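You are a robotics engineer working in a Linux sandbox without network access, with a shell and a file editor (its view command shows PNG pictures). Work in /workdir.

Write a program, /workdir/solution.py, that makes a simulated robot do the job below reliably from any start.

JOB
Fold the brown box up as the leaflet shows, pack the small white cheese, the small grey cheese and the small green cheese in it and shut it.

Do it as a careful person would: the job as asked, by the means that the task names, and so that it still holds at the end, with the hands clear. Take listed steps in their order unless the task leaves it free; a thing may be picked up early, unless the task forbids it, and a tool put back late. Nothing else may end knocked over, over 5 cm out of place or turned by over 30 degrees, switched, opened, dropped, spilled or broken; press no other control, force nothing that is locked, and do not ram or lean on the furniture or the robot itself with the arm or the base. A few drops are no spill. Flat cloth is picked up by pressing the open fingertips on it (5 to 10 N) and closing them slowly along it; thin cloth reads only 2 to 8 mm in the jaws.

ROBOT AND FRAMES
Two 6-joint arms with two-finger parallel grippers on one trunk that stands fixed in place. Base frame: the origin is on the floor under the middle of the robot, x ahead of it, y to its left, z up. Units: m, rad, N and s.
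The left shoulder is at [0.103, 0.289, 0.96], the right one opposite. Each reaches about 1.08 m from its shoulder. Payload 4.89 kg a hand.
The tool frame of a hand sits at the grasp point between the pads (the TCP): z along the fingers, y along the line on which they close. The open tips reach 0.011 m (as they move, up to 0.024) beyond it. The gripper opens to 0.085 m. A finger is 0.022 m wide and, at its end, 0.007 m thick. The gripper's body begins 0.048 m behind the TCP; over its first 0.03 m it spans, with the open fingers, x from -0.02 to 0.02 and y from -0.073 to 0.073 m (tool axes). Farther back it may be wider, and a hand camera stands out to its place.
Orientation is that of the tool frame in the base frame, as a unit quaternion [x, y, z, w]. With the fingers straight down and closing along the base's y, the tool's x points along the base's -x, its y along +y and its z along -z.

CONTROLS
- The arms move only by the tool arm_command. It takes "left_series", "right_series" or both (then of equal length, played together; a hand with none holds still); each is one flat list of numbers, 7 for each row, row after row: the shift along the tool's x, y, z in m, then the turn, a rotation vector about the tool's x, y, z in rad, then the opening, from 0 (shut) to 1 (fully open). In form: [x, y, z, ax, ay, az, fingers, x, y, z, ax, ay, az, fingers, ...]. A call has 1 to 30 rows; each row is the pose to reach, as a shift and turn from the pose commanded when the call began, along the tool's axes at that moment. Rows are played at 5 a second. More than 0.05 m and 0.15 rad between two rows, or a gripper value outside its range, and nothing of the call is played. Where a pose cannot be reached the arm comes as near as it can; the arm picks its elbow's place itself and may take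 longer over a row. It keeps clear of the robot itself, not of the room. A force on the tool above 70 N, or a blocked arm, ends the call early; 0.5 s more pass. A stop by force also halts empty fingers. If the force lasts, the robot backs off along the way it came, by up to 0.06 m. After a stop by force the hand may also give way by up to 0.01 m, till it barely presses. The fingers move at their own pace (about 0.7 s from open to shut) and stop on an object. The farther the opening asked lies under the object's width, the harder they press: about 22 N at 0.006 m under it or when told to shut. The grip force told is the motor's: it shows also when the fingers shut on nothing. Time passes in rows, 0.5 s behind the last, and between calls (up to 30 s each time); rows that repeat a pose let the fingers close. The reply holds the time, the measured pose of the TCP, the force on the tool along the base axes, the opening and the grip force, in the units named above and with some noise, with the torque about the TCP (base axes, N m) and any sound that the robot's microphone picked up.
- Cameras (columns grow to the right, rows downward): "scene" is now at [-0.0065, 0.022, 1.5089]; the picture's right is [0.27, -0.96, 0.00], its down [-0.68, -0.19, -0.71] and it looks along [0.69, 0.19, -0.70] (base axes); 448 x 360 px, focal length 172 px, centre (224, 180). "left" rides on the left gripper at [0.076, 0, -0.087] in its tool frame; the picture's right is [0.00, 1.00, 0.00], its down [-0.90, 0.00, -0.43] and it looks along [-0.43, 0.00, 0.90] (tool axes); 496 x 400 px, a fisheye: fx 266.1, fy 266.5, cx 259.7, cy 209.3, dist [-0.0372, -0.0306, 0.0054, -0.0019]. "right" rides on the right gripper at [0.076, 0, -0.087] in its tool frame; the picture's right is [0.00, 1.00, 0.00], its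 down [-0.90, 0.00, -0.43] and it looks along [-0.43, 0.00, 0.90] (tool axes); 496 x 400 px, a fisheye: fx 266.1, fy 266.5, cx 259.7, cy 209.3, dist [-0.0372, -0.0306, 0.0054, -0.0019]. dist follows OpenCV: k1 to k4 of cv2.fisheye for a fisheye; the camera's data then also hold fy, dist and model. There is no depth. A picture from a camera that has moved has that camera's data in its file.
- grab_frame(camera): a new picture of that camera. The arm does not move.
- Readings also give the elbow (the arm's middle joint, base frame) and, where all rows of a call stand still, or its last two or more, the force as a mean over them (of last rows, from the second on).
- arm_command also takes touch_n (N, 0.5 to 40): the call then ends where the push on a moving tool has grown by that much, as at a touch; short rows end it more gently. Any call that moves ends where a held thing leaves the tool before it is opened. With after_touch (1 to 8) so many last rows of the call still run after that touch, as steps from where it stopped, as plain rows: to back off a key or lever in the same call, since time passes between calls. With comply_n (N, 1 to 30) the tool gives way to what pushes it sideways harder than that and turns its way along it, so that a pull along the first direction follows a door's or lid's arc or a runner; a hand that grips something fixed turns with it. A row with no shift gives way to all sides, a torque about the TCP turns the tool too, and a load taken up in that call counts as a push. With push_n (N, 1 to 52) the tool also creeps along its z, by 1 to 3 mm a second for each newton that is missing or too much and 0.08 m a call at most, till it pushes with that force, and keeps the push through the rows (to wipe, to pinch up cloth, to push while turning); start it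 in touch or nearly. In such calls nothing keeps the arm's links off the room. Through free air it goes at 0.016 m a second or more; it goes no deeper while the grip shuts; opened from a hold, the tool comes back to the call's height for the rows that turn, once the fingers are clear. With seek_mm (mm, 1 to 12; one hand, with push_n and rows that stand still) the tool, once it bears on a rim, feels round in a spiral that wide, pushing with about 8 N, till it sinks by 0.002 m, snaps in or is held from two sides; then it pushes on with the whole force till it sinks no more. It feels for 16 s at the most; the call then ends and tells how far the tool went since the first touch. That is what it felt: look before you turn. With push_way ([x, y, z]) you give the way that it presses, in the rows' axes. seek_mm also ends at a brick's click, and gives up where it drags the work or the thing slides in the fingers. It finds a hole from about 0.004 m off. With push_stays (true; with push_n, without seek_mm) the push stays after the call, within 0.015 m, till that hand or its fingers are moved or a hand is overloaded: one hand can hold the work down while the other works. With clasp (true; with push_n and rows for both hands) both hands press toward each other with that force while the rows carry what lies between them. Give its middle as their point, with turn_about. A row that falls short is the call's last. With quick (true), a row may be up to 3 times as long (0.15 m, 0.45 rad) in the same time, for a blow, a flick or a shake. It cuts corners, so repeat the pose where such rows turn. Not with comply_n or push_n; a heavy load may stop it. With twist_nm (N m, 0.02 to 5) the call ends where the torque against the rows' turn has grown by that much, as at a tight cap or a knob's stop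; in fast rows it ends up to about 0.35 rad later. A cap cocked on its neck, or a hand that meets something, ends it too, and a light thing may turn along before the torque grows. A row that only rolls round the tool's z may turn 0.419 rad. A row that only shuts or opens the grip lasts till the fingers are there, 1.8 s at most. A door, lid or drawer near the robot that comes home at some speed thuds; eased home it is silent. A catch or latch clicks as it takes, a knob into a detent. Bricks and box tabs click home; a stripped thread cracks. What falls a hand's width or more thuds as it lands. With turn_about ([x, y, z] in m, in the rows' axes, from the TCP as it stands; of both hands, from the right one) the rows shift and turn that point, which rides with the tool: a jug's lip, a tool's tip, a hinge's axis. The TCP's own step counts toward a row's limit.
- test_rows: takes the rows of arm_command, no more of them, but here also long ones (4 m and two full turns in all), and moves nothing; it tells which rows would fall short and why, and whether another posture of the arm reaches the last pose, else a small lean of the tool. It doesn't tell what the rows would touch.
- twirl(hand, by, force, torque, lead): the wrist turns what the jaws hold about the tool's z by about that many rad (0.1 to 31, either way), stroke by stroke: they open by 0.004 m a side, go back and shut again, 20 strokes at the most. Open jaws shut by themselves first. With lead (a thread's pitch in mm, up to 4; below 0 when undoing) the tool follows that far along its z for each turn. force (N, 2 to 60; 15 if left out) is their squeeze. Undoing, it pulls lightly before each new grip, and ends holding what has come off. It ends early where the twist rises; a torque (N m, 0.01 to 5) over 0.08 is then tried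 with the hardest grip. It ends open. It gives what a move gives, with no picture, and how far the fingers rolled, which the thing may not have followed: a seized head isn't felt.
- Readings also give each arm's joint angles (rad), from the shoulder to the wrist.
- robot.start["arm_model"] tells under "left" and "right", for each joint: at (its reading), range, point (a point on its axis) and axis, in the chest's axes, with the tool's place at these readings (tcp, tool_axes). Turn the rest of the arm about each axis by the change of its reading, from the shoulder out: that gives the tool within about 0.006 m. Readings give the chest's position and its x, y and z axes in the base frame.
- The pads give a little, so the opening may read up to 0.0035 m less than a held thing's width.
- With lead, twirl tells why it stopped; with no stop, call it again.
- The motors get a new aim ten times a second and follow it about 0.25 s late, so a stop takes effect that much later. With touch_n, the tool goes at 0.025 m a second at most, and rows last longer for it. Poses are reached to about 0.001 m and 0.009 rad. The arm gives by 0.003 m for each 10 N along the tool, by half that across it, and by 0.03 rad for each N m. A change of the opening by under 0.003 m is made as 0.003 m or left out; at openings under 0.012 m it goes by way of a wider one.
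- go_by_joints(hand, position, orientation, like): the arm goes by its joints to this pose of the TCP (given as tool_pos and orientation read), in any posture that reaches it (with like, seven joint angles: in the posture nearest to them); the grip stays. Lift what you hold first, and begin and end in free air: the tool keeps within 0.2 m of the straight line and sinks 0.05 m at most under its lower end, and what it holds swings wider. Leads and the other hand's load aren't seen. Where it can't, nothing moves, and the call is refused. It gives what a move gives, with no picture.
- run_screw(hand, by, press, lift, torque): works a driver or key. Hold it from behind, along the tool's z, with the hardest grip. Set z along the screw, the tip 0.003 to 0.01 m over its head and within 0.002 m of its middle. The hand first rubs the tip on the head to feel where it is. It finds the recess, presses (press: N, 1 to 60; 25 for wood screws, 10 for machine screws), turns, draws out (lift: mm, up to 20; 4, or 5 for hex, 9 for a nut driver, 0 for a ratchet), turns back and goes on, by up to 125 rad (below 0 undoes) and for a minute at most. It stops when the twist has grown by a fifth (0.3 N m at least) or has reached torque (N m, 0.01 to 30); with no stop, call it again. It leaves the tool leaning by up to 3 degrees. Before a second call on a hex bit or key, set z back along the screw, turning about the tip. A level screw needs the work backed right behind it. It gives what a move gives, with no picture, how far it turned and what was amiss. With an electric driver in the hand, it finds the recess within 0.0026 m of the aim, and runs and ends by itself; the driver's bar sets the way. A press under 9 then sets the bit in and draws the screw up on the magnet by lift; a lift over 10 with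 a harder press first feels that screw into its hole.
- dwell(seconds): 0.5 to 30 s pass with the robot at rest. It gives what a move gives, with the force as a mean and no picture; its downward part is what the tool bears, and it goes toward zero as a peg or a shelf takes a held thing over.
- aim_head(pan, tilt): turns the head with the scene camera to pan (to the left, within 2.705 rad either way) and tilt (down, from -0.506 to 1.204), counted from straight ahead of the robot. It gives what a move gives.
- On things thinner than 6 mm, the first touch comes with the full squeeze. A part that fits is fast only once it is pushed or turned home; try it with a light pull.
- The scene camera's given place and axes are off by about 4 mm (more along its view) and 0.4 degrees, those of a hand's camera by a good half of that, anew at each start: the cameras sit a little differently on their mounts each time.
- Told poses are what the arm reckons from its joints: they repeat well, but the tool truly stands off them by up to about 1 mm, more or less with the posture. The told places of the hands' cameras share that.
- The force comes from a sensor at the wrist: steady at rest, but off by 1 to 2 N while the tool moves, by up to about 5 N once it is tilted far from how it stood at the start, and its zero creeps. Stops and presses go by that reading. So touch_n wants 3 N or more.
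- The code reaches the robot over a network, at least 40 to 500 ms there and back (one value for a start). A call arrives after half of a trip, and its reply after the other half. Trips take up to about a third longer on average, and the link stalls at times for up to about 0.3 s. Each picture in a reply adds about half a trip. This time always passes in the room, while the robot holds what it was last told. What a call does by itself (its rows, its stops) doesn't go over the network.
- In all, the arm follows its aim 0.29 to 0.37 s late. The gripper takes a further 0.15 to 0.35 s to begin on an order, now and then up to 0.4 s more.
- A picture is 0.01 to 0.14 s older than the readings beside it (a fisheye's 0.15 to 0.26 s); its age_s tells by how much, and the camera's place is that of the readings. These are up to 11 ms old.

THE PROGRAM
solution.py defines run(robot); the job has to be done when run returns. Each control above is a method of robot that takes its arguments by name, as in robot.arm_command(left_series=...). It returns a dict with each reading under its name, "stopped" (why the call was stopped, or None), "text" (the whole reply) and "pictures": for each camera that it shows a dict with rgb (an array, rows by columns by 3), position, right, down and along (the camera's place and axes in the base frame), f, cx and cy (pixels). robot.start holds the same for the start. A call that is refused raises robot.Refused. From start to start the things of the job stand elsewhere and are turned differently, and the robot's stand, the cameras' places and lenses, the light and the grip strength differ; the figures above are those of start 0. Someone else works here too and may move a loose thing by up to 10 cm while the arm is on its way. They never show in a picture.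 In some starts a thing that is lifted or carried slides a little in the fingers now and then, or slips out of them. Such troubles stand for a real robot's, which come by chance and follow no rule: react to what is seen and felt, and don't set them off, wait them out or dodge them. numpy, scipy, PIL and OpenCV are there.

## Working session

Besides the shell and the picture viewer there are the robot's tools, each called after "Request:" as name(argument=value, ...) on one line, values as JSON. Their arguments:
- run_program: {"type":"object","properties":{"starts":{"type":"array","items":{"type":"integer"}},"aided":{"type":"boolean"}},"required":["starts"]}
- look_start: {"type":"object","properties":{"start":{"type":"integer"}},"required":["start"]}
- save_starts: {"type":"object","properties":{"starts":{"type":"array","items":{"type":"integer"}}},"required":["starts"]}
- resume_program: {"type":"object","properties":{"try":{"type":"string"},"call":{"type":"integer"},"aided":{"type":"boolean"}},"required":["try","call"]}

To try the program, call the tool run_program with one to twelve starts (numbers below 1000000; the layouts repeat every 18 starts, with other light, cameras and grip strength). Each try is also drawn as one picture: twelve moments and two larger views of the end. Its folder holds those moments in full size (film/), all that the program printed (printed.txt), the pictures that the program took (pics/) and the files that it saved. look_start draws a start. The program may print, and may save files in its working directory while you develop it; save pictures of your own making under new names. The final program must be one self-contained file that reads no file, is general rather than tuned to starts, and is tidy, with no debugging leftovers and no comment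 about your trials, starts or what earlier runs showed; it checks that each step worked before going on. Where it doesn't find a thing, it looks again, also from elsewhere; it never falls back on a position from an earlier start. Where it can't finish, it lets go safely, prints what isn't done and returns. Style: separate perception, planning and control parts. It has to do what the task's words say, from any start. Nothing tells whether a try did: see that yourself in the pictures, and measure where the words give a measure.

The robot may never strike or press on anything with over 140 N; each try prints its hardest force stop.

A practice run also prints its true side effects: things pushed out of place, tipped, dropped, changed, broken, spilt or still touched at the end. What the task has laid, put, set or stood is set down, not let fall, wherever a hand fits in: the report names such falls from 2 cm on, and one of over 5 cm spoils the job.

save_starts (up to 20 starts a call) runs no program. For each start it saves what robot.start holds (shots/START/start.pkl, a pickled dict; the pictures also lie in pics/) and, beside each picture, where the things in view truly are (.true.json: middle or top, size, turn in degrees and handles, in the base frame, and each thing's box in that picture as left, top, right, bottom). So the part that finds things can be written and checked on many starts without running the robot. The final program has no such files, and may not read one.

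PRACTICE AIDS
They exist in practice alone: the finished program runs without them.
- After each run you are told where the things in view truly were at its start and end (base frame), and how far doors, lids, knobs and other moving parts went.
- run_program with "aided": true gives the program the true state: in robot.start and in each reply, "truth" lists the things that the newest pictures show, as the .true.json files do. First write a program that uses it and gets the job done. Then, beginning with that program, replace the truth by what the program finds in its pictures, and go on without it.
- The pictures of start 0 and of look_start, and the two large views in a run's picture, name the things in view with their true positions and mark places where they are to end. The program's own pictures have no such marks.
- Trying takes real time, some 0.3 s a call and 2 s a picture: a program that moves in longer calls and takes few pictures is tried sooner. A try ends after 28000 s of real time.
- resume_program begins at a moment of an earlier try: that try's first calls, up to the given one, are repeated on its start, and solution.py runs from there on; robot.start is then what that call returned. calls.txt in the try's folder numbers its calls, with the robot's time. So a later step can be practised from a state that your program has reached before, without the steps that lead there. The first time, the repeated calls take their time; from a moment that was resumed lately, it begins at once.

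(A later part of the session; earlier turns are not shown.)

Request:
run_program(starts=[19,26,25,24,21,22,23,27,29,32], aided=true)

```text
start 19: the program ran to its end; ended at 537 s after 276 calls; force stops 0; side effects: none; picture: runs/043_start19/film.png
truly, at the start (base frame, m): brown box middle [0.817, -0.061, 0.741], turned -175.0 degrees; small white cheese middle [0.675, 0.325, 0.749], turned 68.0 degrees; brown box inside top [0.818, -0.063, 0.743], turned -175.0 degrees; small grey cheese middle [0.921, 0.363, 0.749], turned 90.0 degrees; small green cheese middle [0.927, 0.251, 0.749], turned 88.0 degrees; brown box right side middle [0.707, -0.071, 0.741], turned to 0.0 degrees (shut 90.0, open 0.0); brown box right back ear middle [0.716, -0.176, 0.741], turned to 0.0 degrees (shut 90.0, open 0.0); brown box right front ear middle [0.697, 0.036, 0.741], turned to -0.0 degrees (shut 90.0, open 0.0); brown box right lid wing middle [0.735, -0.279, 0.741], turned to 0.0 degrees (shut 90.0, open 0.0); brown box back wall middle [0.827, -0.167, 0.741], turned to -0.0 degrees (shut 90.0, open 0.0); brown box front wall middle [0.808, 0.045, 0.741], turned to -0.0 degrees (shut 90.0, open 0.0); brown box wall top middle [0.806, 0.073, 0.741], turned to -0.0 degrees (shut 90.0, open 0.0); brown box inner wall middle [0.803, 0.1, 0.741], turned to 0.0 degrees (shut 90.0, open 0.0); brown box lid middle [0.835, -0.268, 0.741], turned to 0.0 degrees (shut 90.0, open 0.0); brown box left side middle [0.928, -0.051, 0.741], turned to 0.0 degrees (shut 90.0, open 0.0)
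truly, at the end (base frame, m): brown box middle [0.737, -0.095, 0.741], turned -180.0 degrees; brown box wall top middle [0.737, -0.016, 0.791], turned to 88.7 degrees (shut 90.0, open 0.0); brown box lid flap middle [0.737, -0.024, 0.771], turned to 87.0 degrees (shut 90.0, open 0.0); brown box front wall middle [0.737, -0.013, 0.766], turned to 89.4 degrees (shut 90.0, open 0.0); brown box inner wall middle [0.737, -0.02, 0.767], turned to 90.5 degrees (shut 90.0, open 0.0); brown box right front ear middle [0.68, -0.016, 0.766], turned to 89.6 degrees (shut 90.0, open 0.0); brown box lid middle [0.737, -0.102, 0.791], turned to 92.5 degrees (shut 90.0, open 0.0); brown box back wall middle [0.738, -0.177, 0.766], turned to 87.4 degrees (shut 90.0, open 0.0); brown box right lid wing middle [0.655, -0.099, 0.772], turned to 88.2 degrees (shut 90.0, open 0.0); brown box right side middle [0.651, -0.095, 0.766], turned to 89.4 degrees (shut 90.0, open 0.0); brown box left lid wing middle [0.82, -0.099, 0.772], turned to 87.9 degrees (shut 90.0, open 0.0); brown box left side middle [0.824, -0.095, 0.766], turned to 89.4 degrees (shut 90.0, open 0.0)
truly, parts that move: brown box right side turns from 90 (shut) to 0 (open) degrees: 0 at the start, 0 to 147.5 on the way, 89.4 at the end; brown box right back ear turns from 90 (shut) to 0 (open) degrees: 0 at the start, -30.9 to 166.4 on the way, 89.4 at the end; brown box right front ear turns from 90 (shut) to 0 (open) degrees: -0 at the start, -31 to 148 on the way, 89.6 at the end; brown box right lid wing turns from 90 (shut) to 0 (open) degrees: 0 at the start, 0 to 153.3 on the way, 88.2 at the end; brown box back wall turns from 90 (shut) to 0 (open) degrees: -0 at the start, -1.4 to 90.6 on the way, 87.4 at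 the end; brown box front wall turns from 90 (shut) to 0 (open) degrees: -0 at the start, -0.2 to 90.5 on the way, 89.4 at the end; brown box wall top turns from 90 (shut) to 0 (open) degrees: -0 at the start, -0 to 93.1 on the way, 88.7 at the end; brown box inner wall turns from 90 (shut) to 0 (open) degrees: 0 at the start, 0 to 129.9 on the way, 90.5 at the end
Setback: the cheese slipped out of the jaws.
done Rs=89 Rfe=90 Lfe=90 Rbe=89 fw=89 wt=89 iw=90 bw=87 lid=92 flap=87 Rw=88

start 26: the program ran to its end; ended at 578 s after 302 calls; force stops 0; side effects: none; picture: runs/043_start26/film.png
truly, at the start (base frame, m): brown box middle [0.849, -0.238, 0.741], turned 13.0 degrees; small white cheese middle [0.877, 0.202, 0.749], turned -86.0 degrees; brown box inside top [0.849, -0.236, 0.743], turned 13.0 degrees; small grey cheese middle [0.998, 0.025, 0.749], turned 175.0 degrees; small green cheese middle [0.991, 0.115, 0.749], turned -33.0 degrees; brown box left back ear middle [0.717, -0.161, 0.741], turned to 0.0 degrees (shut 90.0, open 0.0); brown box left side middle [0.741, -0.263, 0.741], turned to 0.0 degrees (shut 90.0, open 0.0); brown box left lid wing middle [0.702, -0.056, 0.741], turned to 0.0 degrees (shut 90.0, open 0.0); brown box lid flap middle [0.779, 0.058, 0.741], turned to 0.0 degrees (shut 90.0, open 0.0); brown box left front ear middle [0.766, -0.368, 0.741], turned to -0.0 degrees (shut 90.0, open 0.0); brown box lid middle [0.801, -0.036, 0.741], turned to 0.0 degrees (shut 90.0, open 0.0); brown box back wall middle [0.825, -0.134, 0.741], turned to -0.0 degrees (shut 90.0, open 0.0)
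truly, at the end (base frame, m): brown box middle [0.738, 0.05, 0.741], turned 1.0 degrees; brown box inside top [0.738, 0.052, 0.743], turned 1.0 degrees; brown box wall top middle [0.739, -0.029, 0.791], turned to 88.0 degrees (shut 90.0, open 0.0); brown box lid flap middle [0.739, -0.02, 0.769], turned to 86.5 degrees (shut 90.0, open 0.0); brown box front wall middle [0.739, -0.032, 0.766], turned to 89.4 degrees (shut 90.0, open 0.0); brown box inner wall middle [0.739, -0.025, 0.767], turned to 91.2 degrees (shut 90.0, open 0.0); brown box left front ear middle [0.681, -0.029, 0.766], turned to 89.6 degrees (shut 90.0, open 0.0); brown box lid middle [0.738, 0.057, 0.79], turned to 93.1 degrees (shut 90.0, open 0.0); brown box back wall middle [0.737, 0.133, 0.766], turned to 87.4 degrees (shut 90.0, open 0.0); brown box left back ear middle [0.678, 0.128, 0.766], turned to 89.4 degrees (shut 90.0, open 0.0); brown box left lid wing middle [0.655, 0.053, 0.771], turned to 87.8 degrees (shut 90.0, open 0.0); brown box left side middle [0.651, 0.049, 0.766], turned to 89.3 degrees (shut 90.0, open 0.0); brown box right side middle [0.825, 0.051, 0.766], turned to 89.3 degrees (shut 90.0, open 0.0)
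truly, parts that move: brown box left back ear turns from 90 (shut) to 0 (open) degrees: 0 at the start, -32 to 163.8 on the way, 89.4 at the end; brown box left side turns from 90 (shut) to 0 (open) degrees: 0 at the start, 0 to 147.9 on the way, 89.3 at the end; brown box left lid wing turns from 90 (shut) to 0 (open) degrees: 0 at the start, 0 to 155 on the way, 87.8 at the end; brown box lid flap turns from 90 (shut) to 0 (open) degrees: 0 at the start, 0 to 100.8 on the way, 86.5 at the end; brown box left front ear turns from 90 (shut) to 0 (open) degrees: -0 at the start, -32.1 to 148 on the way, 89.6 at the end; brown box lid turns from 90 (shut) to 0 (open) degrees: 0 at the start, -0.3 to 93.1 on the way, 93.1 at the end; brown box back wall turns from 90 (shut) to 0 (open) degrees: -0 at the start, -1.2 to 90.6 on the way, 87.4 at the end; brown box front wall turns from 90 (shut) to 0 (open) degrees: -0 at the start, -0.1 to 90.5 on the way, 89.4 at the end
Setback: the white cheese has moved.
done Ls=89 Lfe=90 Rbe=89 Lbe=89 fw=89 wt=88 iw=91 bw=87 lid=93 flap=86 Rw=88 Lw=88

start 25: the program ran to its end; ended at 523 s after 265 calls; force stops 0; side effects: none; picture: runs/043_start25/film.png
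truly, at the start (base frame, m): brown box middle [0.837, -0.118, 0.741], turned 162.0 degrees; small white cheese middle [0.701, 0.189, 0.749], turned 138.0 degrees; brown box inside top [0.836, -0.12, 0.743], turned 162.0 degrees; small grey cheese middle [0.86, 0.137, 0.749], turned 77.0 degrees; small green cheese middle [0.828, 0.267, 0.749], turned -87.0 degrees; brown box right lid wing middle [0.676, -0.287, 0.741], turned to 0.0 degrees (shut 90.0, open 0.0); brown box right back ear middle [0.699, -0.185, 0.741], turned to 0.0 degrees (shut 90.0, open 0.0); brown box lid middle [0.773, -0.315, 0.741], turned to 0.0 degrees (shut 90.0, open 0.0); brown box back wall middle [0.804, -0.219, 0.741], turned to -0.0 degrees (shut 90.0, open 0.0); brown box right side middle [0.731, -0.084, 0.741], turned to 0.0 degrees (shut 90.0, open 0.0); brown box lid flap middle [0.744, -0.407, 0.741], turned to 0.0 degrees (shut 90.0, open 0.0); brown box left lid wing middle [0.868, -0.349, 0.741], turned to 0.0 degrees (shut 90.0, open 0.0); brown box left back ear middle [0.91, -0.253, 0.741], turned to 0.0 degrees (shut 90.0, open 0.0); brown box right front ear middle [0.764, 0.018, 0.741], turned to -0.0 degrees (shut 90.0, open 0.0); brown box left side middle [0.943, -0.152, 0.741], turned to 0.0 degrees (shut 90.0, open 0.0); brown box front wall middle [0.869, -0.017, 0.741], turned to -0.0 degrees (shut 90.0, open 0.0)
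truly, at the end (base frame, m): brown box middle [0.739, -0.096, 0.741], turned 179.0 degrees; brown box wall top middle [0.74, -0.017, 0.791], turned to 87.8 degrees (shut 90.0, open 0.0); brown box lid flap middle [0.74, -0.026, 0.771], turned to 87.0 degrees (shut 90.0, open 0.0); brown box front wall middle [0.74, -0.014, 0.766], turned to 89.4 degrees (shut 90.0, open 0.0); brown box inner wall middle [0.74, -0.021, 0.767], turned to 91.4 degrees (shut 90.0, open 0.0); brown box right front ear middle [0.683, -0.017, 0.766], turned to 89.6 degrees (shut 90.0, open 0.0); brown box lid middle [0.739, -0.103, 0.791], turned to 92.5 degrees (shut 90.0, open 0.0); brown box back wall middle [0.737, -0.179, 0.766], turned to 87.4 degrees (shut 90.0, open 0.0); brown box right back ear middle [0.678, -0.173, 0.766], turned to 89.4 degrees (shut 90.0, open 0.0); brown box right lid wing middle [0.656, -0.098, 0.772], turned to 88.4 degrees (shut 90.0, open 0.0); brown box right side middle [0.652, -0.094, 0.766], turned to 89.3 degrees (shut 90.0, open 0.0); brown box left lid wing middle [0.821, -0.101, 0.772], turned to 87.7 degrees (shut 90.0, open 0.0); brown box left side middle [0.826, -0.097, 0.766], turned to 89.2 degrees (shut 90.0, open 0.0); box leaflet middle [1.143, -0.267, 0.873], turned -83.0 degrees
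truly, parts that move: brown box right lid wing turns from 90 (shut) to 0 (open) degrees: 0 at the start, 0 to 153.8 on the way, 88.4 at the end; brown box right back ear turns from 90 (shut) to 0 (open) degrees: 0 at the start, -28.6 to 165.1 on the way, 89.4 at the end; brown box lid turns from 90 (shut) to 0 (open) degrees: 0 at the start, -0.4 to 92.5 on the way, 92.5 at the end; brown box back wall turns from 90 (shut) to 0 (open) degrees: -0 at the start, -1.2 to 90.6 on the way, 87.4 at the end; brown box right side turns from 90 (shut) to 0 (open) degrees: 0 at the start, 0 to 147 on the way, 89.3 at the end; brown box lid flap turns from 90 (shut) to 0 (open) degrees: 0 at the start, 0 to 99.9 on the way, 87 at the end; brown box left lid wing turns from 90 (shut) to 0 (open) degrees: 0 at the start, 0 to 149.4 on the way, 87.7 at the end; brown box left back ear turns from 90 (shut) to 0 (open) degrees: 0 at the start, -27.7 to 159.7 on the way, 89.4 at the end
done Rs=89 Rfe=90 Lfe=90 Rbe=89 fw=89 wt=88 iw=91 bw=87 lid=92 flap=87 Rw=88

start 24: the program ran to its end; ended at 529 s after 287 calls; force stops 0; side effects: none; picture: runs/043_start24/film.png
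truly, at the start (base frame, m): brown box middle [0.756, -0.168, 0.741], turned -177.0 degrees; small white cheese middle [0.747, 0.215, 0.749], turned -67.0 degrees; brown box inside top [0.757, -0.169, 0.743], turned -177.0 degrees; small grey cheese middle [0.832, 0.158, 0.749], turned 162.0 degrees; small green cheese middle [1.048, 0.081, 0.749], turned 65.0 degrees; brown box right back ear middle [0.651, -0.279, 0.741], turned to 0.0 degrees (shut 90.0, open 0.0); brown box right side middle [0.645, -0.174, 0.741], turned to 0.0 degrees (shut 90.0, open 0.0); brown box back wall middle [0.762, -0.274, 0.741], turned to -0.0 degrees (shut 90.0, open 0.0); brown box right lid wing middle [0.667, -0.383, 0.741], turned to 0.0 degrees (shut 90.0, open 0.0); brown box lid middle [0.767, -0.375, 0.741], turned to 0.0 degrees (shut 90.0, open 0.0); brown box right front ear middle [0.64, -0.066, 0.741], turned to -0.0 degrees (shut 90.0, open 0.0); brown box front wall middle [0.751, -0.062, 0.741], turned to -0.0 degrees (shut 90.0, open 0.0); brown box left back ear middle [0.873, -0.267, 0.741], turned to 0.0 degrees (shut 90.0, open 0.0); brown box left side middle [0.867, -0.162, 0.741], turned to 0.0 degrees (shut 90.0, open 0.0); brown box lid flap middle [0.773, -0.471, 0.741], turned to 0.0 degrees (shut 90.0, open 0.0); brown box wall top middle [0.749, -0.034, 0.741], turned to -0.0 degrees (shut 90.0, open 0.0)
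truly, at the end (base frame, m): brown box middle [0.737, -0.093, 0.741], turned 180.0 degrees; brown box wall top middle [0.738, -0.015, 0.791], turned to 88.9 degrees (shut 90.0, open 0.0); brown box lid flap middle [0.738, -0.023, 0.771], turned to 87.0 degrees (shut 90.0, open 0.0); brown box front wall middle [0.738, -0.012, 0.766], turned to 89.4 degrees (shut 90.0, open 0.0); brown box inner wall middle [0.738, -0.019, 0.766], turned to 90.4 degrees (shut 90.0, open 0.0); brown box right front ear middle [0.68, -0.015, 0.766], turned to 89.6 degrees (shut 90.0, open 0.0); brown box lid middle [0.737, -0.101, 0.791], turned to 92.5 degrees (shut 90.0, open 0.0); brown box back wall middle [0.737, -0.176, 0.766], turned to 87.4 degrees (shut 90.0, open 0.0); brown box right lid wing middle [0.655, -0.097, 0.772], turned to 87.8 degrees (shut 90.0, open 0.0); brown box right side middle [0.651, -0.093, 0.766], turned to 89.4 degrees (shut 90.0, open 0.0); brown box left side middle [0.824, -0.094, 0.766], turned to 89.4 degrees (shut 90.0, open 0.0); box leaflet middle [1.033, -0.207, 0.873], turned -93.0 degrees
truly, parts that move: brown box right back ear turns from 90 (shut) to 0 (open) degrees: 0 at the start, -28.1 to 163.6 on the way, 89.4 at the end; brown box right side turns from 90 (shut) to 0 (open) degrees: 0 at the start, 0 to 146.9 on the way, 89.4 at the end; brown box back wall turns from 90 (shut) to 0 (open) degrees: -0 at the start, -1.2 to 90.6 on the way, 87.4 at the end; brown box right lid wing turns from 90 (shut) to 0 (open) degrees: 0 at the start, 0 to 152.2 on the way, 87.8 at the end; brown box lid turns from 90 (shut) to 0 (open) degrees: 0 at the start, -0.4 to 92.5 on the way, 92.5 at the end; brown box right front ear turns from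 90 (shut) to 0 (open) degrees: -0 at the start, -28.2 to 147.9 on the way, 89.6 at the end; brown box front wall turns from 90 (shut) to 0 (open) degrees: -0 at the start, -0.2 to 90.5 on the way, 89.4 at the end; brown box left back ear turns from 90 (shut) to 0 (open) degrees: 0 at the start, -24.5 to 161.4 on the way, 89.4 at the end
Setback: the jaws missed the grey cheese.
done Rs=89 Rfe=90 Lfe=90 Rbe=89 fw=89 wt=89 iw=90 bw=87 lid=92 flap=87 Rw=88

start 21: the program ran to its end; ended at 560 s after 298 calls; force stops 0; side effects: none; picture: runs/043_start21/film.png
truly, at the start (base frame, m): brown box middle [0.73, 0.013, 0.741], turned -164.0 degrees; small white cheese middle [0.652, 0.215, 0.749], turned 48.0 degrees; brown box inside top [0.73, 0.011, 0.743], turned -164.0 degrees; small grey cheese middle [0.952, 0.074, 0.749], turned 24.0 degrees; small green cheese middle [0.915, 0.205, 0.749], turned -173.0 degrees; brown box right back ear middle [0.653, -0.12, 0.741], turned to 0.0 degrees (shut 90.0, open 0.0); brown box right side middle [0.623, -0.018, 0.741], turned to 0.0 degrees (shut 90.0, open 0.0); brown box right lid wing middle [0.692, -0.217, 0.741], turned to 0.0 degrees (shut 90.0, open 0.0); brown box right front ear middle [0.593, 0.085, 0.741], turned to -0.0 degrees (shut 90.0, open 0.0); brown box back wall middle [0.76, -0.089, 0.741], turned to -0.0 degrees (shut 90.0, open 0.0); brown box inner wall middle [0.685, 0.168, 0.741], turned to 0.0 degrees (shut 90.0, open 0.0); brown box lid middle [0.788, -0.186, 0.741], turned to 0.0 degrees (shut 90.0, open 0.0); brown box wall top middle [0.692, 0.142, 0.741], turned to -0.0 degrees (shut 90.0, open 0.0); brown box front wall middle [0.7, 0.115, 0.741],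 turned to -0.0 degrees (shut 90.0, open 0.0); brown box lid flap middle [0.815, -0.279, 0.741], turned to 0.0 degrees (shut 90.0, open 0.0); brown box left back ear middle [0.866, -0.057, 0.741], turned to 0.0 degrees (shut 90.0, open 0.0)
truly, at the end (base frame, m): brown box middle [0.738, -0.092, 0.741], turned 179.0 degrees; brown box wall top middle [0.739, -0.014, 0.791], turned to 88.4 degrees (shut 90.0, open 0.0); brown box lid flap middle [0.739, -0.022, 0.77], turned to 86.9 degrees (shut 90.0, open 0.0); brown box front wall middle [0.739, -0.011, 0.766], turned to 89.4 degrees (shut 90.0, open 0.0); brown box inner wall middle [0.739, -0.018, 0.767], turned to 90.8 degrees (shut 90.0, open 0.0); brown box right front ear middle [0.681, -0.013, 0.766], turned to 89.6 degrees (shut 90.0, open 0.0); brown box lid middle [0.738, -0.1, 0.79], turned to 92.7 degrees (shut 90.0, open 0.0); brown box back wall middle [0.737, -0.175, 0.766], turned to 87.4 degrees (shut 90.0, open 0.0); brown box right lid wing middle [0.655, -0.096, 0.771], turned to 88.5 degrees (shut 90.0, open 0.0); brown box right side middle [0.651, -0.092, 0.766], turned to 89.3 degrees (shut 90.0, open 0.0); brown box left side middle [0.825, -0.093, 0.766], turned to 89.3 degrees (shut 90.0, open 0.0)
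truly, parts that move: brown box right back ear turns from 90 (shut) to 0 (open) degrees: 0 at the start, -28.1 to 166 on the way, 89.4 at the end; brown box right side turns from 90 (shut) to 0 (open) degrees: 0 at the start, 0 to 146.9 on the way, 89.3 at the end; brown box right lid wing turns from 90 (shut) to 0 (open) degrees: 0 at the start, 0 to 154.3 on the way, 88.5 at the end; brown box right front ear turns from 90 (shut) to 0 (open) degrees: -0 at the start, -28.1 to 149.1 on the way, 89.6 at the end; brown box back wall turns from 90 (shut) to 0 (open) degrees: -0 at the start, -1.2 to 90.6 on the way, 87.4 at the end; brown box inner wall turns from 90 (shut) to 0 (open) degrees: 0 at the start, 0 to 127 on the way, 90.8 at the end; brown box lid turns from 90 (shut) to 0 (open) degrees: 0 at the start, -0.4 to 92.7 on the way, 92.7 at the end; brown box wall top turns from 90 (shut) to 0 (open) degrees: -0 at the start, -0 to 92.5 on the way, 88.4 at the end
Setback: the jaws missed the white cheese.
done Rs=89 Rfe=90 Lfe=90 Rbe=89 fw=89 wt=88 iw=91 bw=87 lid=93 flap=87 Rw=88

start 22: the program ran to its end; ended at 587 s after 266 calls; force stops 0; side effects: none; picture: runs/043_start22/film.png
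truly, at the start (base frame, m): brown box middle [0.752, -0.058, 0.741], turned -158.0 degrees; small white cheese middle [0.761, 0.202, 0.749], turned -169.0 degrees; brown box inside top [0.753, -0.06, 0.743], turned -158.0 degrees; small grey cheese middle [0.884, 0.177, 0.749], turned 57.0 degrees; small green cheese middle [0.76, 0.314, 0.749], turned -148.0 degrees; brown box right side middle [0.649, -0.101, 0.741], turned to 0.0 degrees (shut 90.0, open 0.0); brown box right back ear middle [0.69, -0.199, 0.741], turned to 0.0 degrees (shut 90.0, open 0.0); brown box right front ear middle [0.608, -0.001, 0.741], turned to -0.0 degrees (shut 90.0, open 0.0); brown box right lid wing middle [0.739, -0.291, 0.741], turned to 0.0 degrees (shut 90.0, open 0.0); brown box back wall middle [0.793, -0.157, 0.741], turned to -0.0 degrees (shut 90.0, open 0.0); brown box front wall middle [0.711, 0.04, 0.741], turned to -0.0 degrees (shut 90.0, open 0.0); brown box lid middle [0.831, -0.25, 0.741], turned to 0.0 degrees (shut 90.0, open 0.0); brown box wall top middle [0.701, 0.066, 0.741], turned to -0.0 degrees (shut 90.0, open 0.0); brown box inner wall middle [0.69, 0.091, 0.741], turned to 0.0 degrees (shut 90.0, open 0.0)
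truly, at the end (base frame, m): brown box middle [0.741, -0.094, 0.741], turned 180.0 degrees; brown box inside top [0.741, -0.096, 0.743], turned 180.0 degrees; brown box wall top middle [0.742, -0.016, 0.791], turned to 88.3 degrees (shut 90.0, open 0.0); brown box front wall middle [0.742, -0.013, 0.766], turned to 89.4 degrees (shut 90.0, open 0.0); brown box inner wall middle [0.742, -0.02, 0.767], turned to 91.1 degrees (shut 90.0, open 0.0); brown box lid flap middle [0.742, -0.024, 0.767], turned to 85.7 degrees (shut 90.0, open 0.0); brown box lid middle [0.741, -0.102, 0.789], turned to 93.7 degrees (shut 90.0, open 0.0); brown box back wall middle [0.74, -0.177, 0.766], turned to 87.5 degrees (shut 90.0, open 0.0); brown box right lid wing middle [0.658, -0.098, 0.77], turned to 87.8 degrees (shut 90.0, open 0.0); brown box right side middle [0.654, -0.094, 0.766], turned to 89.4 degrees (shut 90.0, open 0.0); brown box left side middle [0.828, -0.095, 0.766], turned to 89.4 degrees (shut 90.0, open 0.0); box leaflet middle [1.088, -0.043, 0.873], turned -84.0 degrees
truly, parts that move: brown box right side turns from 90 (shut) to 0 (open) degrees: 0 at the start, 0 to 146.7 on the way, 89.4 at the end; brown box right back ear turns from 90 (shut) to 0 (open) degrees: 0 at the start, -27.9 to 163.5 on the way, 89.4 at the end; brown box right front ear turns from 90 (shut) to 0 (open) degrees: -0 at the start, -27.9 to 150.3 on the way, 89.6 at the end; brown box right lid wing turns from 90 (shut) to 0 (open) degrees: 0 at the start, 0 to 151.1 on the way, 87.8 at the end; brown box back wall turns from 90 (shut) to 0 (open) degrees: -0 at the start, -1.3 to 90.6 on the way, 87.5 at the end; brown box front wall turns from 90 (shut) to 0 (open) degrees: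 -0 at the start, -0.2 to 90.5 on the way, 89.4 at the end; brown box lid turns from 90 (shut) to 0 (open) degrees: 0 at the start, -0.4 to 93.7 on the way, 93.7 at the end; brown box wall top turns from 90 (shut) to 0 (open) degrees: -0 at the start, -0 to 92.4 on the way, 88.3 at the end
done Rs=89 Rfe=90 Lfe=90 Rbe=89 fw=89 wt=88 iw=91 bw=88 lid=94 flap=86 Rw=88

start 23: the program ran to its end; ended at 589 s after 299 calls; force stops 0; side effects: none; picture: runs/043_start23/film.png
truly, at the start (base frame, m): brown box middle [0.78, -0.139, 0.741], turned -172.0 degrees; small white cheese middle [1.054, 0.163, 0.749], turned 167.0 degrees; brown box inside top [0.781, -0.14, 0.743], turned -172.0 degrees; small grey cheese middle [0.736, 0.109, 0.749], turned -17.0 degrees; small green cheese middle [0.943, 0.004, 0.749], turned 6.0 degrees; brown box right side middle [0.67, -0.155, 0.741], turned to 0.0 degrees (shut 90.0, open 0.0); brown box right back ear middle [0.686, -0.259, 0.741], turned to 0.0 degrees (shut 90.0, open 0.0); brown box right front ear middle [0.655, -0.049, 0.741], turned to -0.0 degrees (shut 90.0, open 0.0); brown box right lid wing middle [0.711, -0.362, 0.741], turned to 0.0 degrees (shut 90.0, open 0.0); brown box back wall middle [0.796, -0.244, 0.741], turned to -0.0 degrees (shut 90.0, open 0.0); brown box front wall middle [0.765, -0.034, 0.741], turned to -0.0 degrees (shut 90.0, open 0.0); brown box wall top middle [0.761, -0.006, 0.741], turned to -0.0 degrees (shut 90.0, open 0.0); brown box inner wall middle [0.757, 0.021, 0.741], turned to 0.0 degrees (shut 90.0, open 0.0); brown box lid middle [0.81, -0.344, 0.741], turned to 0.0 degrees (shut 90.0, open 0.0)
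truly, at the end (base frame, m): brown box middle [0.738, -0.096, 0.741], turned -180.0 degrees; brown box inside top [0.738, -0.098, 0.743], turned -180.0 degrees; brown box wall top middle [0.738, -0.017, 0.791], turned to 87.9 degrees (shut 90.0, open 0.0); brown box front wall middle [0.738, -0.014, 0.766], turned to 89.4 degrees (shut 90.0, open 0.0); brown box inner wall middle [0.738, -0.021, 0.767], turned to 92.0 degrees (shut 90.0, open 0.0); brown box lid flap middle [0.738, -0.025, 0.767], turned to 85.1 degrees (shut 90.0, open 0.0); brown box right front ear middle [0.68, -0.017, 0.766], turned to 89.6 degrees (shut 90.0, open 0.0); brown box lid middle [0.738, -0.103, 0.789], turned to 93.8 degrees (shut 90.0, open 0.0); brown box back wall middle [0.738, -0.179, 0.766], turned to 87.5 degrees (shut 90.0, open 0.0); brown box right lid wing middle [0.656, -0.1, 0.77], turned to 88.4 degrees (shut 90.0, open 0.0); brown box right side middle [0.651, -0.096, 0.766], turned to 89.4 degrees (shut 90.0, open 0.0); brown box left side middle [0.825, -0.096, 0.766], turned to 89.4 degrees (shut 90.0, open 0.0); box leaflet middle [1.095, -0.356, 0.873], turned -98.0 degrees
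truly, parts that move: brown box right side turns from 90 (shut) to 0 (open) degrees: 0 at the start, 0 to 149.4 on the way, 89.4 at the end; brown box right back ear turns from 90 (shut) to 0 (open) degrees: 0 at the start, -38.6 to 163.5 on the way, 89.4 at the end; brown box right front ear turns from 90 (shut) to 0 (open) degrees: -0 at the start, -38.6 to 145.8 on the way, 89.6 at the end; brown box right lid wing turns from 90 (shut) to 0 (open) degrees: 0 at the start, 0 to 155.8 on the way, 88.4 at the end; brown box back wall turns from 90 (shut) to 0 (open) degrees: -0 at the start, -1.2 to 90.6 on the way, 87.5 at the end; brown box front wall turns from 90 (shut) to 0 (open) degrees: -0 at the start, -0.2 to 90.5 on the way, 89.4 at the end; brown box wall top turns from 90 (shut) to 0 (open) degrees: -0 at the start, -0 to 93 on the way, 87.9 at the end; brown box inner wall turns from 90 (shut) to 0 (open) degrees: 0 at the start, 0 to 129 on the way, 92 at the end
done Rs=89 Rfe=90 Lfe=90 Rbe=89 fw=89 wt=88 iw=92 bw=88 lid=94 flap=85 Rw=88

start 27: the program ran to its end; ended at 588 s after 267 calls; force stops 0; side effects: none; picture: runs/043_start27/film.png
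truly, at the start (base frame, m): brown box middle [0.774, -0.073, 0.741], turned 166.0 degrees; small white cheese middle [0.976, 0.031, 0.749], turned -178.0 degrees; brown box inside top [0.773, -0.074, 0.743], turned 166.0 degrees; small grey cheese middle [0.963, 0.202, 0.749], turned 137.0 degrees; small green cheese middle [0.746, 0.209, 0.749], turned 149.0 degrees; brown box right lid wing middle [0.626, -0.253, 0.741], turned to 0.0 degrees (shut 90.0, open 0.0); brown box right back ear middle [0.641, -0.149, 0.741], turned to 0.0 degrees (shut 90.0, open 0.0); brown box lid middle [0.724, -0.274, 0.741], turned to 0.0 degrees (shut 90.0, open 0.0); brown box right side middle [0.666, -0.046, 0.741], turned to 0.0 degrees (shut 90.0, open 0.0); brown box back wall middle [0.748, -0.176, 0.741], turned to -0.0 degrees (shut 90.0, open 0.0); brown box lid flap middle [0.701, -0.367, 0.741], turned to 0.0 degrees (shut 90.0, open 0.0); brown box right front ear middle [0.692, 0.058, 0.741], turned to -0.0 degrees (shut 90.0, open 0.0); brown box left lid wing middle [0.821, -0.301, 0.741], turned to 0.0 degrees (shut 90.0, open 0.0); brown box inner wall middle [0.813, 0.084, 0.741], turned to 0.0 degrees (shut 90.0, open 0.0); brown box wall top middle [0.806, 0.058, 0.741], turned to -0.0 degrees (shut 90.0, open 0.0); brown box left back ear middle [0.856, -0.202, 0.741], turned to 0.0 degrees (shut 90.0, open 0.0)
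truly, at the end (base frame, m): brown box middle [0.737, -0.092, 0.741], turned 179.0 degrees; brown box wall top middle [0.739, -0.014, 0.791], turned to 88.6 degrees (shut 90.0, open 0.0); brown box lid flap middle [0.739, -0.022, 0.775], turned to 88.3 degrees (shut 90.0, open 0.0); brown box front wall middle [0.739, -0.01, 0.766], turned to 89.4 degrees (shut 90.0, open 0.0); brown box right front ear middle [0.682, -0.012, 0.766], turned to 89.6 degrees (shut 90.0, open 0.0); brown box lid middle [0.737, -0.099, 0.793], turned to 91.1 degrees (shut 90.0, open 0.0); brown box back wall middle [0.736, -0.175, 0.766], turned to 87.3 degrees (shut 90.0, open 0.0); brown box right lid wing middle [0.655, -0.094, 0.774], turned to 87.7 degrees (shut 90.0, open 0.0); brown box right side middle [0.651, -0.09, 0.766], turned to 89.3 degrees (shut 90.0, open 0.0); brown box left side middle [0.824, -0.094, 0.766], turned to 89.3 degrees (shut 90.0, open 0.0); box leaflet middle [1.102, -0.294, 0.873], turned -71.0 degrees
truly, parts that move: brown box right lid wing turns from 90 (shut) to 0 (open) degrees: 0 at the start, 0 to 149.2 on the way, 87.7 at the end; brown box right back ear turns from 90 (shut) to 0 (open) degrees: 0 at the start, -27.9 to 163.6 on the way, 89.4 at the end; brown box lid turns from 90 (shut) to 0 (open) degrees: 0 at the start, -0.4 to 91.1 on the way, 91.1 at the end; brown box right side turns from 90 (shut) to 0 (open) degrees: 0 at the start, 0 to 146.7 on the way, 89.3 at the end; brown box back wall turns from 90 (shut) to 0 (open) degrees: -0 at the start, -1.3 to 90.6 on the way, 87.3 at the end; brown box lid flap turns from 90 (shut) to 0 (open) degrees: 0 at the start, 0 to 102 on the way, 88.3 at the end; brown box right front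 ear turns from 90 (shut) to 0 (open) degrees: -0 at the start, -27.9 to 148.2 on the way, 89.6 at the end; brown box left lid wing turns from 90 (shut) to 0 (open) degrees: 0 at the start, 0 to 150.5 on the way, 87.7 at the end
done Rs=89 Rfe=90 Lfe=90 Rbe=89 fw=89 wt=89 iw=91 bw=87 lid=91 flap=88 Rw=88

start 29: the program ran to its end; ended at 548 s after 302 calls; force stops 0; side effects: none; picture: runs/043_start29/film.png
truly, at the start (base frame, m): brown box middle [0.754, -0.111, 0.741], turned 156.0 degrees; small white cheese middle [0.822, 0.148, 0.749], turned -12.0 degrees; brown box inside top [0.754, -0.112, 0.743], turned 156.0 degrees; small grey cheese middle [0.969, -0.112, 0.749], turned 138.0 degrees; small green cheese middle [1.026, -0.016, 0.749], turned -131.0 degrees; brown box lid flap middle [0.631, -0.388, 0.741], turned to 0.0 degrees (shut 90.0, open 0.0); brown box lid middle [0.67, -0.3, 0.741], turned to -0.0 degrees (shut 90.0, open 0.0); brown box left lid wing middle [0.761, -0.344, 0.741], turned to 0.0 degrees (shut 90.0, open 0.0); brown box right lid wing middle [0.577, -0.262, 0.741], turned to 0.0 degrees (shut 90.0, open 0.0); brown box back wall middle [0.711, -0.208, 0.741], turned to -0.0 degrees (shut 90.0, open 0.0); brown box left back ear middle [0.813, -0.253, 0.741], turned to 0.0 degrees (shut 90.0, open 0.0); brown box right back ear middle [0.61, -0.162, 0.741], turned to 0.0 degrees (shut 90.0, open 0.0); brown box right front ear middle [0.697, 0.032, 0.741], turned to -0.0 degrees (shut 90.0, open 0.0); brown box left side middle [0.856, -0.156, 0.741], turned to 0.0 degrees (shut 90.0, open 0.0); brown box right side middle [0.653, -0.066, 0.741], turned to 0.0 degrees (shut 90.0, open 0.0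); brown box inner wall middle [0.82, 0.037, 0.741], turned to 0.0 degrees (shut 90.0, open 0.0)
truly, at the end (base frame, m): brown box middle [0.736, -0.094, 0.741], turned 179.0 degrees; brown box wall top middle [0.738, -0.016, 0.791], turned to 88.4 degrees (shut 90.0, open 0.0); brown box lid flap middle [0.738, -0.024, 0.77], turned to 86.8 degrees (shut 90.0, open 0.0); brown box front wall middle [0.738, -0.012, 0.766], turned to 89.4 degrees (shut 90.0, open 0.0); brown box inner wall middle [0.738, -0.019, 0.767], turned to 90.8 degrees (shut 90.0, open 0.0); brown box right front ear middle [0.68, -0.015, 0.766], turned to 89.6 degrees (shut 90.0, open 0.0); brown box lid middle [0.736, -0.101, 0.79], turned to 92.8 degrees (shut 90.0, open 0.0); brown box back wall middle [0.735, -0.177, 0.766], turned to 87.4 degrees (shut 90.0, open 0.0); brown box right lid wing middle [0.654, -0.096, 0.771], turned to 87.9 degrees (shut 90.0, open 0.0); brown box right side middle [0.649, -0.092, 0.766], turned to 89.3 degrees (shut 90.0, open 0.0); brown box left lid wing middle [0.819, -0.1, 0.771], turned to 87.8 degrees (shut 90.0, open 0.0); brown box left side middle [0.823, -0.096, 0.766], turned to 89.3 degrees (shut 90.0, open 0.0); box leaflet middle [1.087, -0.402, 0.873], turned -88.0 degrees
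truly, parts that move: brown box lid flap turns from 90 (shut) to 0 (open) degrees: 0 at the start, 0 to 101.4 on the way, 86.8 at the end; brown box lid turns from 90 (shut) to 0 (open) degrees: -0 at the start, -0.4 to 92.8 on the way, 92.8 at the end; brown box left lid wing turns from 90 (shut) to 0 (open) degrees: 0 at the start, 0 to 151.1 on the way, 87.8 at the end; brown box right lid wing turns from 90 (shut) to 0 (open) degrees: 0 at the start, 0 to 152.7 on the way, 87.9 at the end; brown box back wall turns from 90 (shut) to 0 (open) degrees: -0 at the start, -1.2 to 90.6 on the way, 87.4 at the end; brown box left back ear turns from 90 (shut) to 0 (open) degrees: 0 at the start, -20.8 to 161.9 on the way, 89.4 at the end; brown box right back ear turns from 90 (shut) to 0 (open) degrees: 0 at the start, -27.9 to 161.2 on the way, 89.4 at the end; brown box right front ear turns from 90 (shut) to 0 (open) degrees: -0 at the start, -27.9 to 148.9 on the way, 89.6 at the end
done Rs=89 Rfe=90 Lfe=90 Rbe=89 fw=89 wt=88 iw=91 bw=87 lid=93 flap=87 Rw=88

start 32: the program ran to its end; ended at 468 s after 252 calls; force stops 0; side effects: none; picture: runs/043_start32/film.png
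truly, at the start (base frame, m): brown box middle [0.775, -0.041, 0.741], turned -177.0 degrees; small white cheese middle [0.955, 0.268, 0.749], turned -139.0 degrees; brown box inside top [0.775, -0.043, 0.743], turned -177.0 degrees; small grey cheese middle [0.643, 0.237, 0.749], turned -159.0 degrees; small green cheese middle [0.941, 0.164, 0.749], turned 173.0 degrees; brown box right back ear middle [0.669, -0.152, 0.741], turned to 0.0 degrees (shut 90.0, open 0.0); brown box right side middle [0.664, -0.046, 0.741], turned to 0.0 degrees (shut 90.0, open 0.0); brown box right lid wing middle [0.684, -0.256, 0.741], turned to 0.0 degrees (shut 90.0, open 0.0); brown box right front ear middle [0.659, 0.061, 0.741], turned to -0.0 degrees (shut 90.0, open 0.0); brown box back wall middle [0.78, -0.147, 0.741], turned to -0.0 degrees (shut 90.0, open 0.0); brown box lid middle [0.784, -0.248, 0.741], turned to 0.0 degrees (shut 90.0, open 0.0); brown box front wall middle [0.77, 0.065, 0.741], turned to -0.0 degrees (shut 90.0, open 0.0); brown box wall top middle [0.769, 0.093, 0.741], turned to -0.0 degrees (shut 90.0, open 0.0); brown box inner wall middle [0.768, 0.12, 0.741], turned to 0.0 degrees (shut 90.0, open 0.0); brown box lid flap middle [0.789, -0.344, 0.741], turned to 0.0 degrees (shut 90.0, open 0.0); brown box left back ear middle [0.891, -0.142, 0.741], turned to 0.0 degrees (shut 90.0, open 0.0)
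truly, at the end (base frame, m): brown box middle [0.737, -0.09, 0.741], turned 180.0 degrees; brown box wall top middle [0.737, -0.012, 0.791], turned to 88.9 degrees (shut 90.0, open 0.0); brown box lid flap middle [0.737, -0.02, 0.772], turned to 87.6 degrees (shut 90.0, open 0.0); brown box front wall middle [0.737, -0.008, 0.766], turned to 89.4 degrees (shut 90.0, open 0.0); brown box inner wall middle [0.737, -0.016, 0.766], turned to 90.3 degrees (shut 90.0, open 0.0); brown box right front ear middle [0.679, -0.012, 0.766], turned to 89.6 degrees (shut 90.0, open 0.0); brown box lid middle [0.737, -0.098, 0.791], turned to 91.9 degrees (shut 90.0, open 0.0); brown box back wall middle [0.737, -0.173, 0.766], turned to 87.3 degrees (shut 90.0, open 0.0); brown box right back ear middle [0.677, -0.169, 0.766], turned to 89.4 degrees (shut 90.0, open 0.0); brown box right lid wing middle [0.654, -0.094, 0.773], turned to 87.8 degrees (shut 90.0, open 0.0); brown box right side middle [0.65, -0.09, 0.766], turned to 89.4 degrees (shut 90.0, open 0.0); brown box left side middle [0.824, -0.09, 0.766], turned to 89.4 degrees (shut 90.0, open 0.0); box leaflet middle [1.086, -0.142, 0.873], turned -88.0 degrees
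truly, parts that move: brown box right back ear turns from 90 (shut) to 0 (open) degrees: 0 at the start, -27.9 to 164.8 on the way, 89.4 at the end; brown box right side turns from 90 (shut) to 0 (open) degrees: 0 at the start, 0 to 146.7 on the way, 89.4 at the end; brown box right lid wing turns from 90 (shut) to 0 (open) degrees: 0 at the start, 0 to 151.5 on the way, 87.8 at the end; brown box right front ear turns from 90 (shut) to 0 (open) degrees: -0 at the start, -27.9 to 147 on the way, 89.6 at the end; brown box back wall turns from 90 (shut) to 0 (open) degrees: -0 at the start, -1.3 to 90.6 on the way, 87.3 at the end; brown box lid turns from 90 (shut) to 0 (open) degrees: 0 at the start, -0.4 to 91.9 on the way, 91.9 at the end; brown box front wall turns from 90 (shut) to 0 (open) degrees: -0 at the start, -0.2 to 90.5 on the way, 89.4 at the end; brown box wall top turns from 90 (shut) to 0 (open) degrees: -0 at the start, -0 to 92.9 on the way, 88.9 at the end
done Rs=89 Rfe=90 Lfe=90 Rbe=89 fw=89 wt=89 iw=90 bw=87 lid=92 flap=88 Rw=88
```

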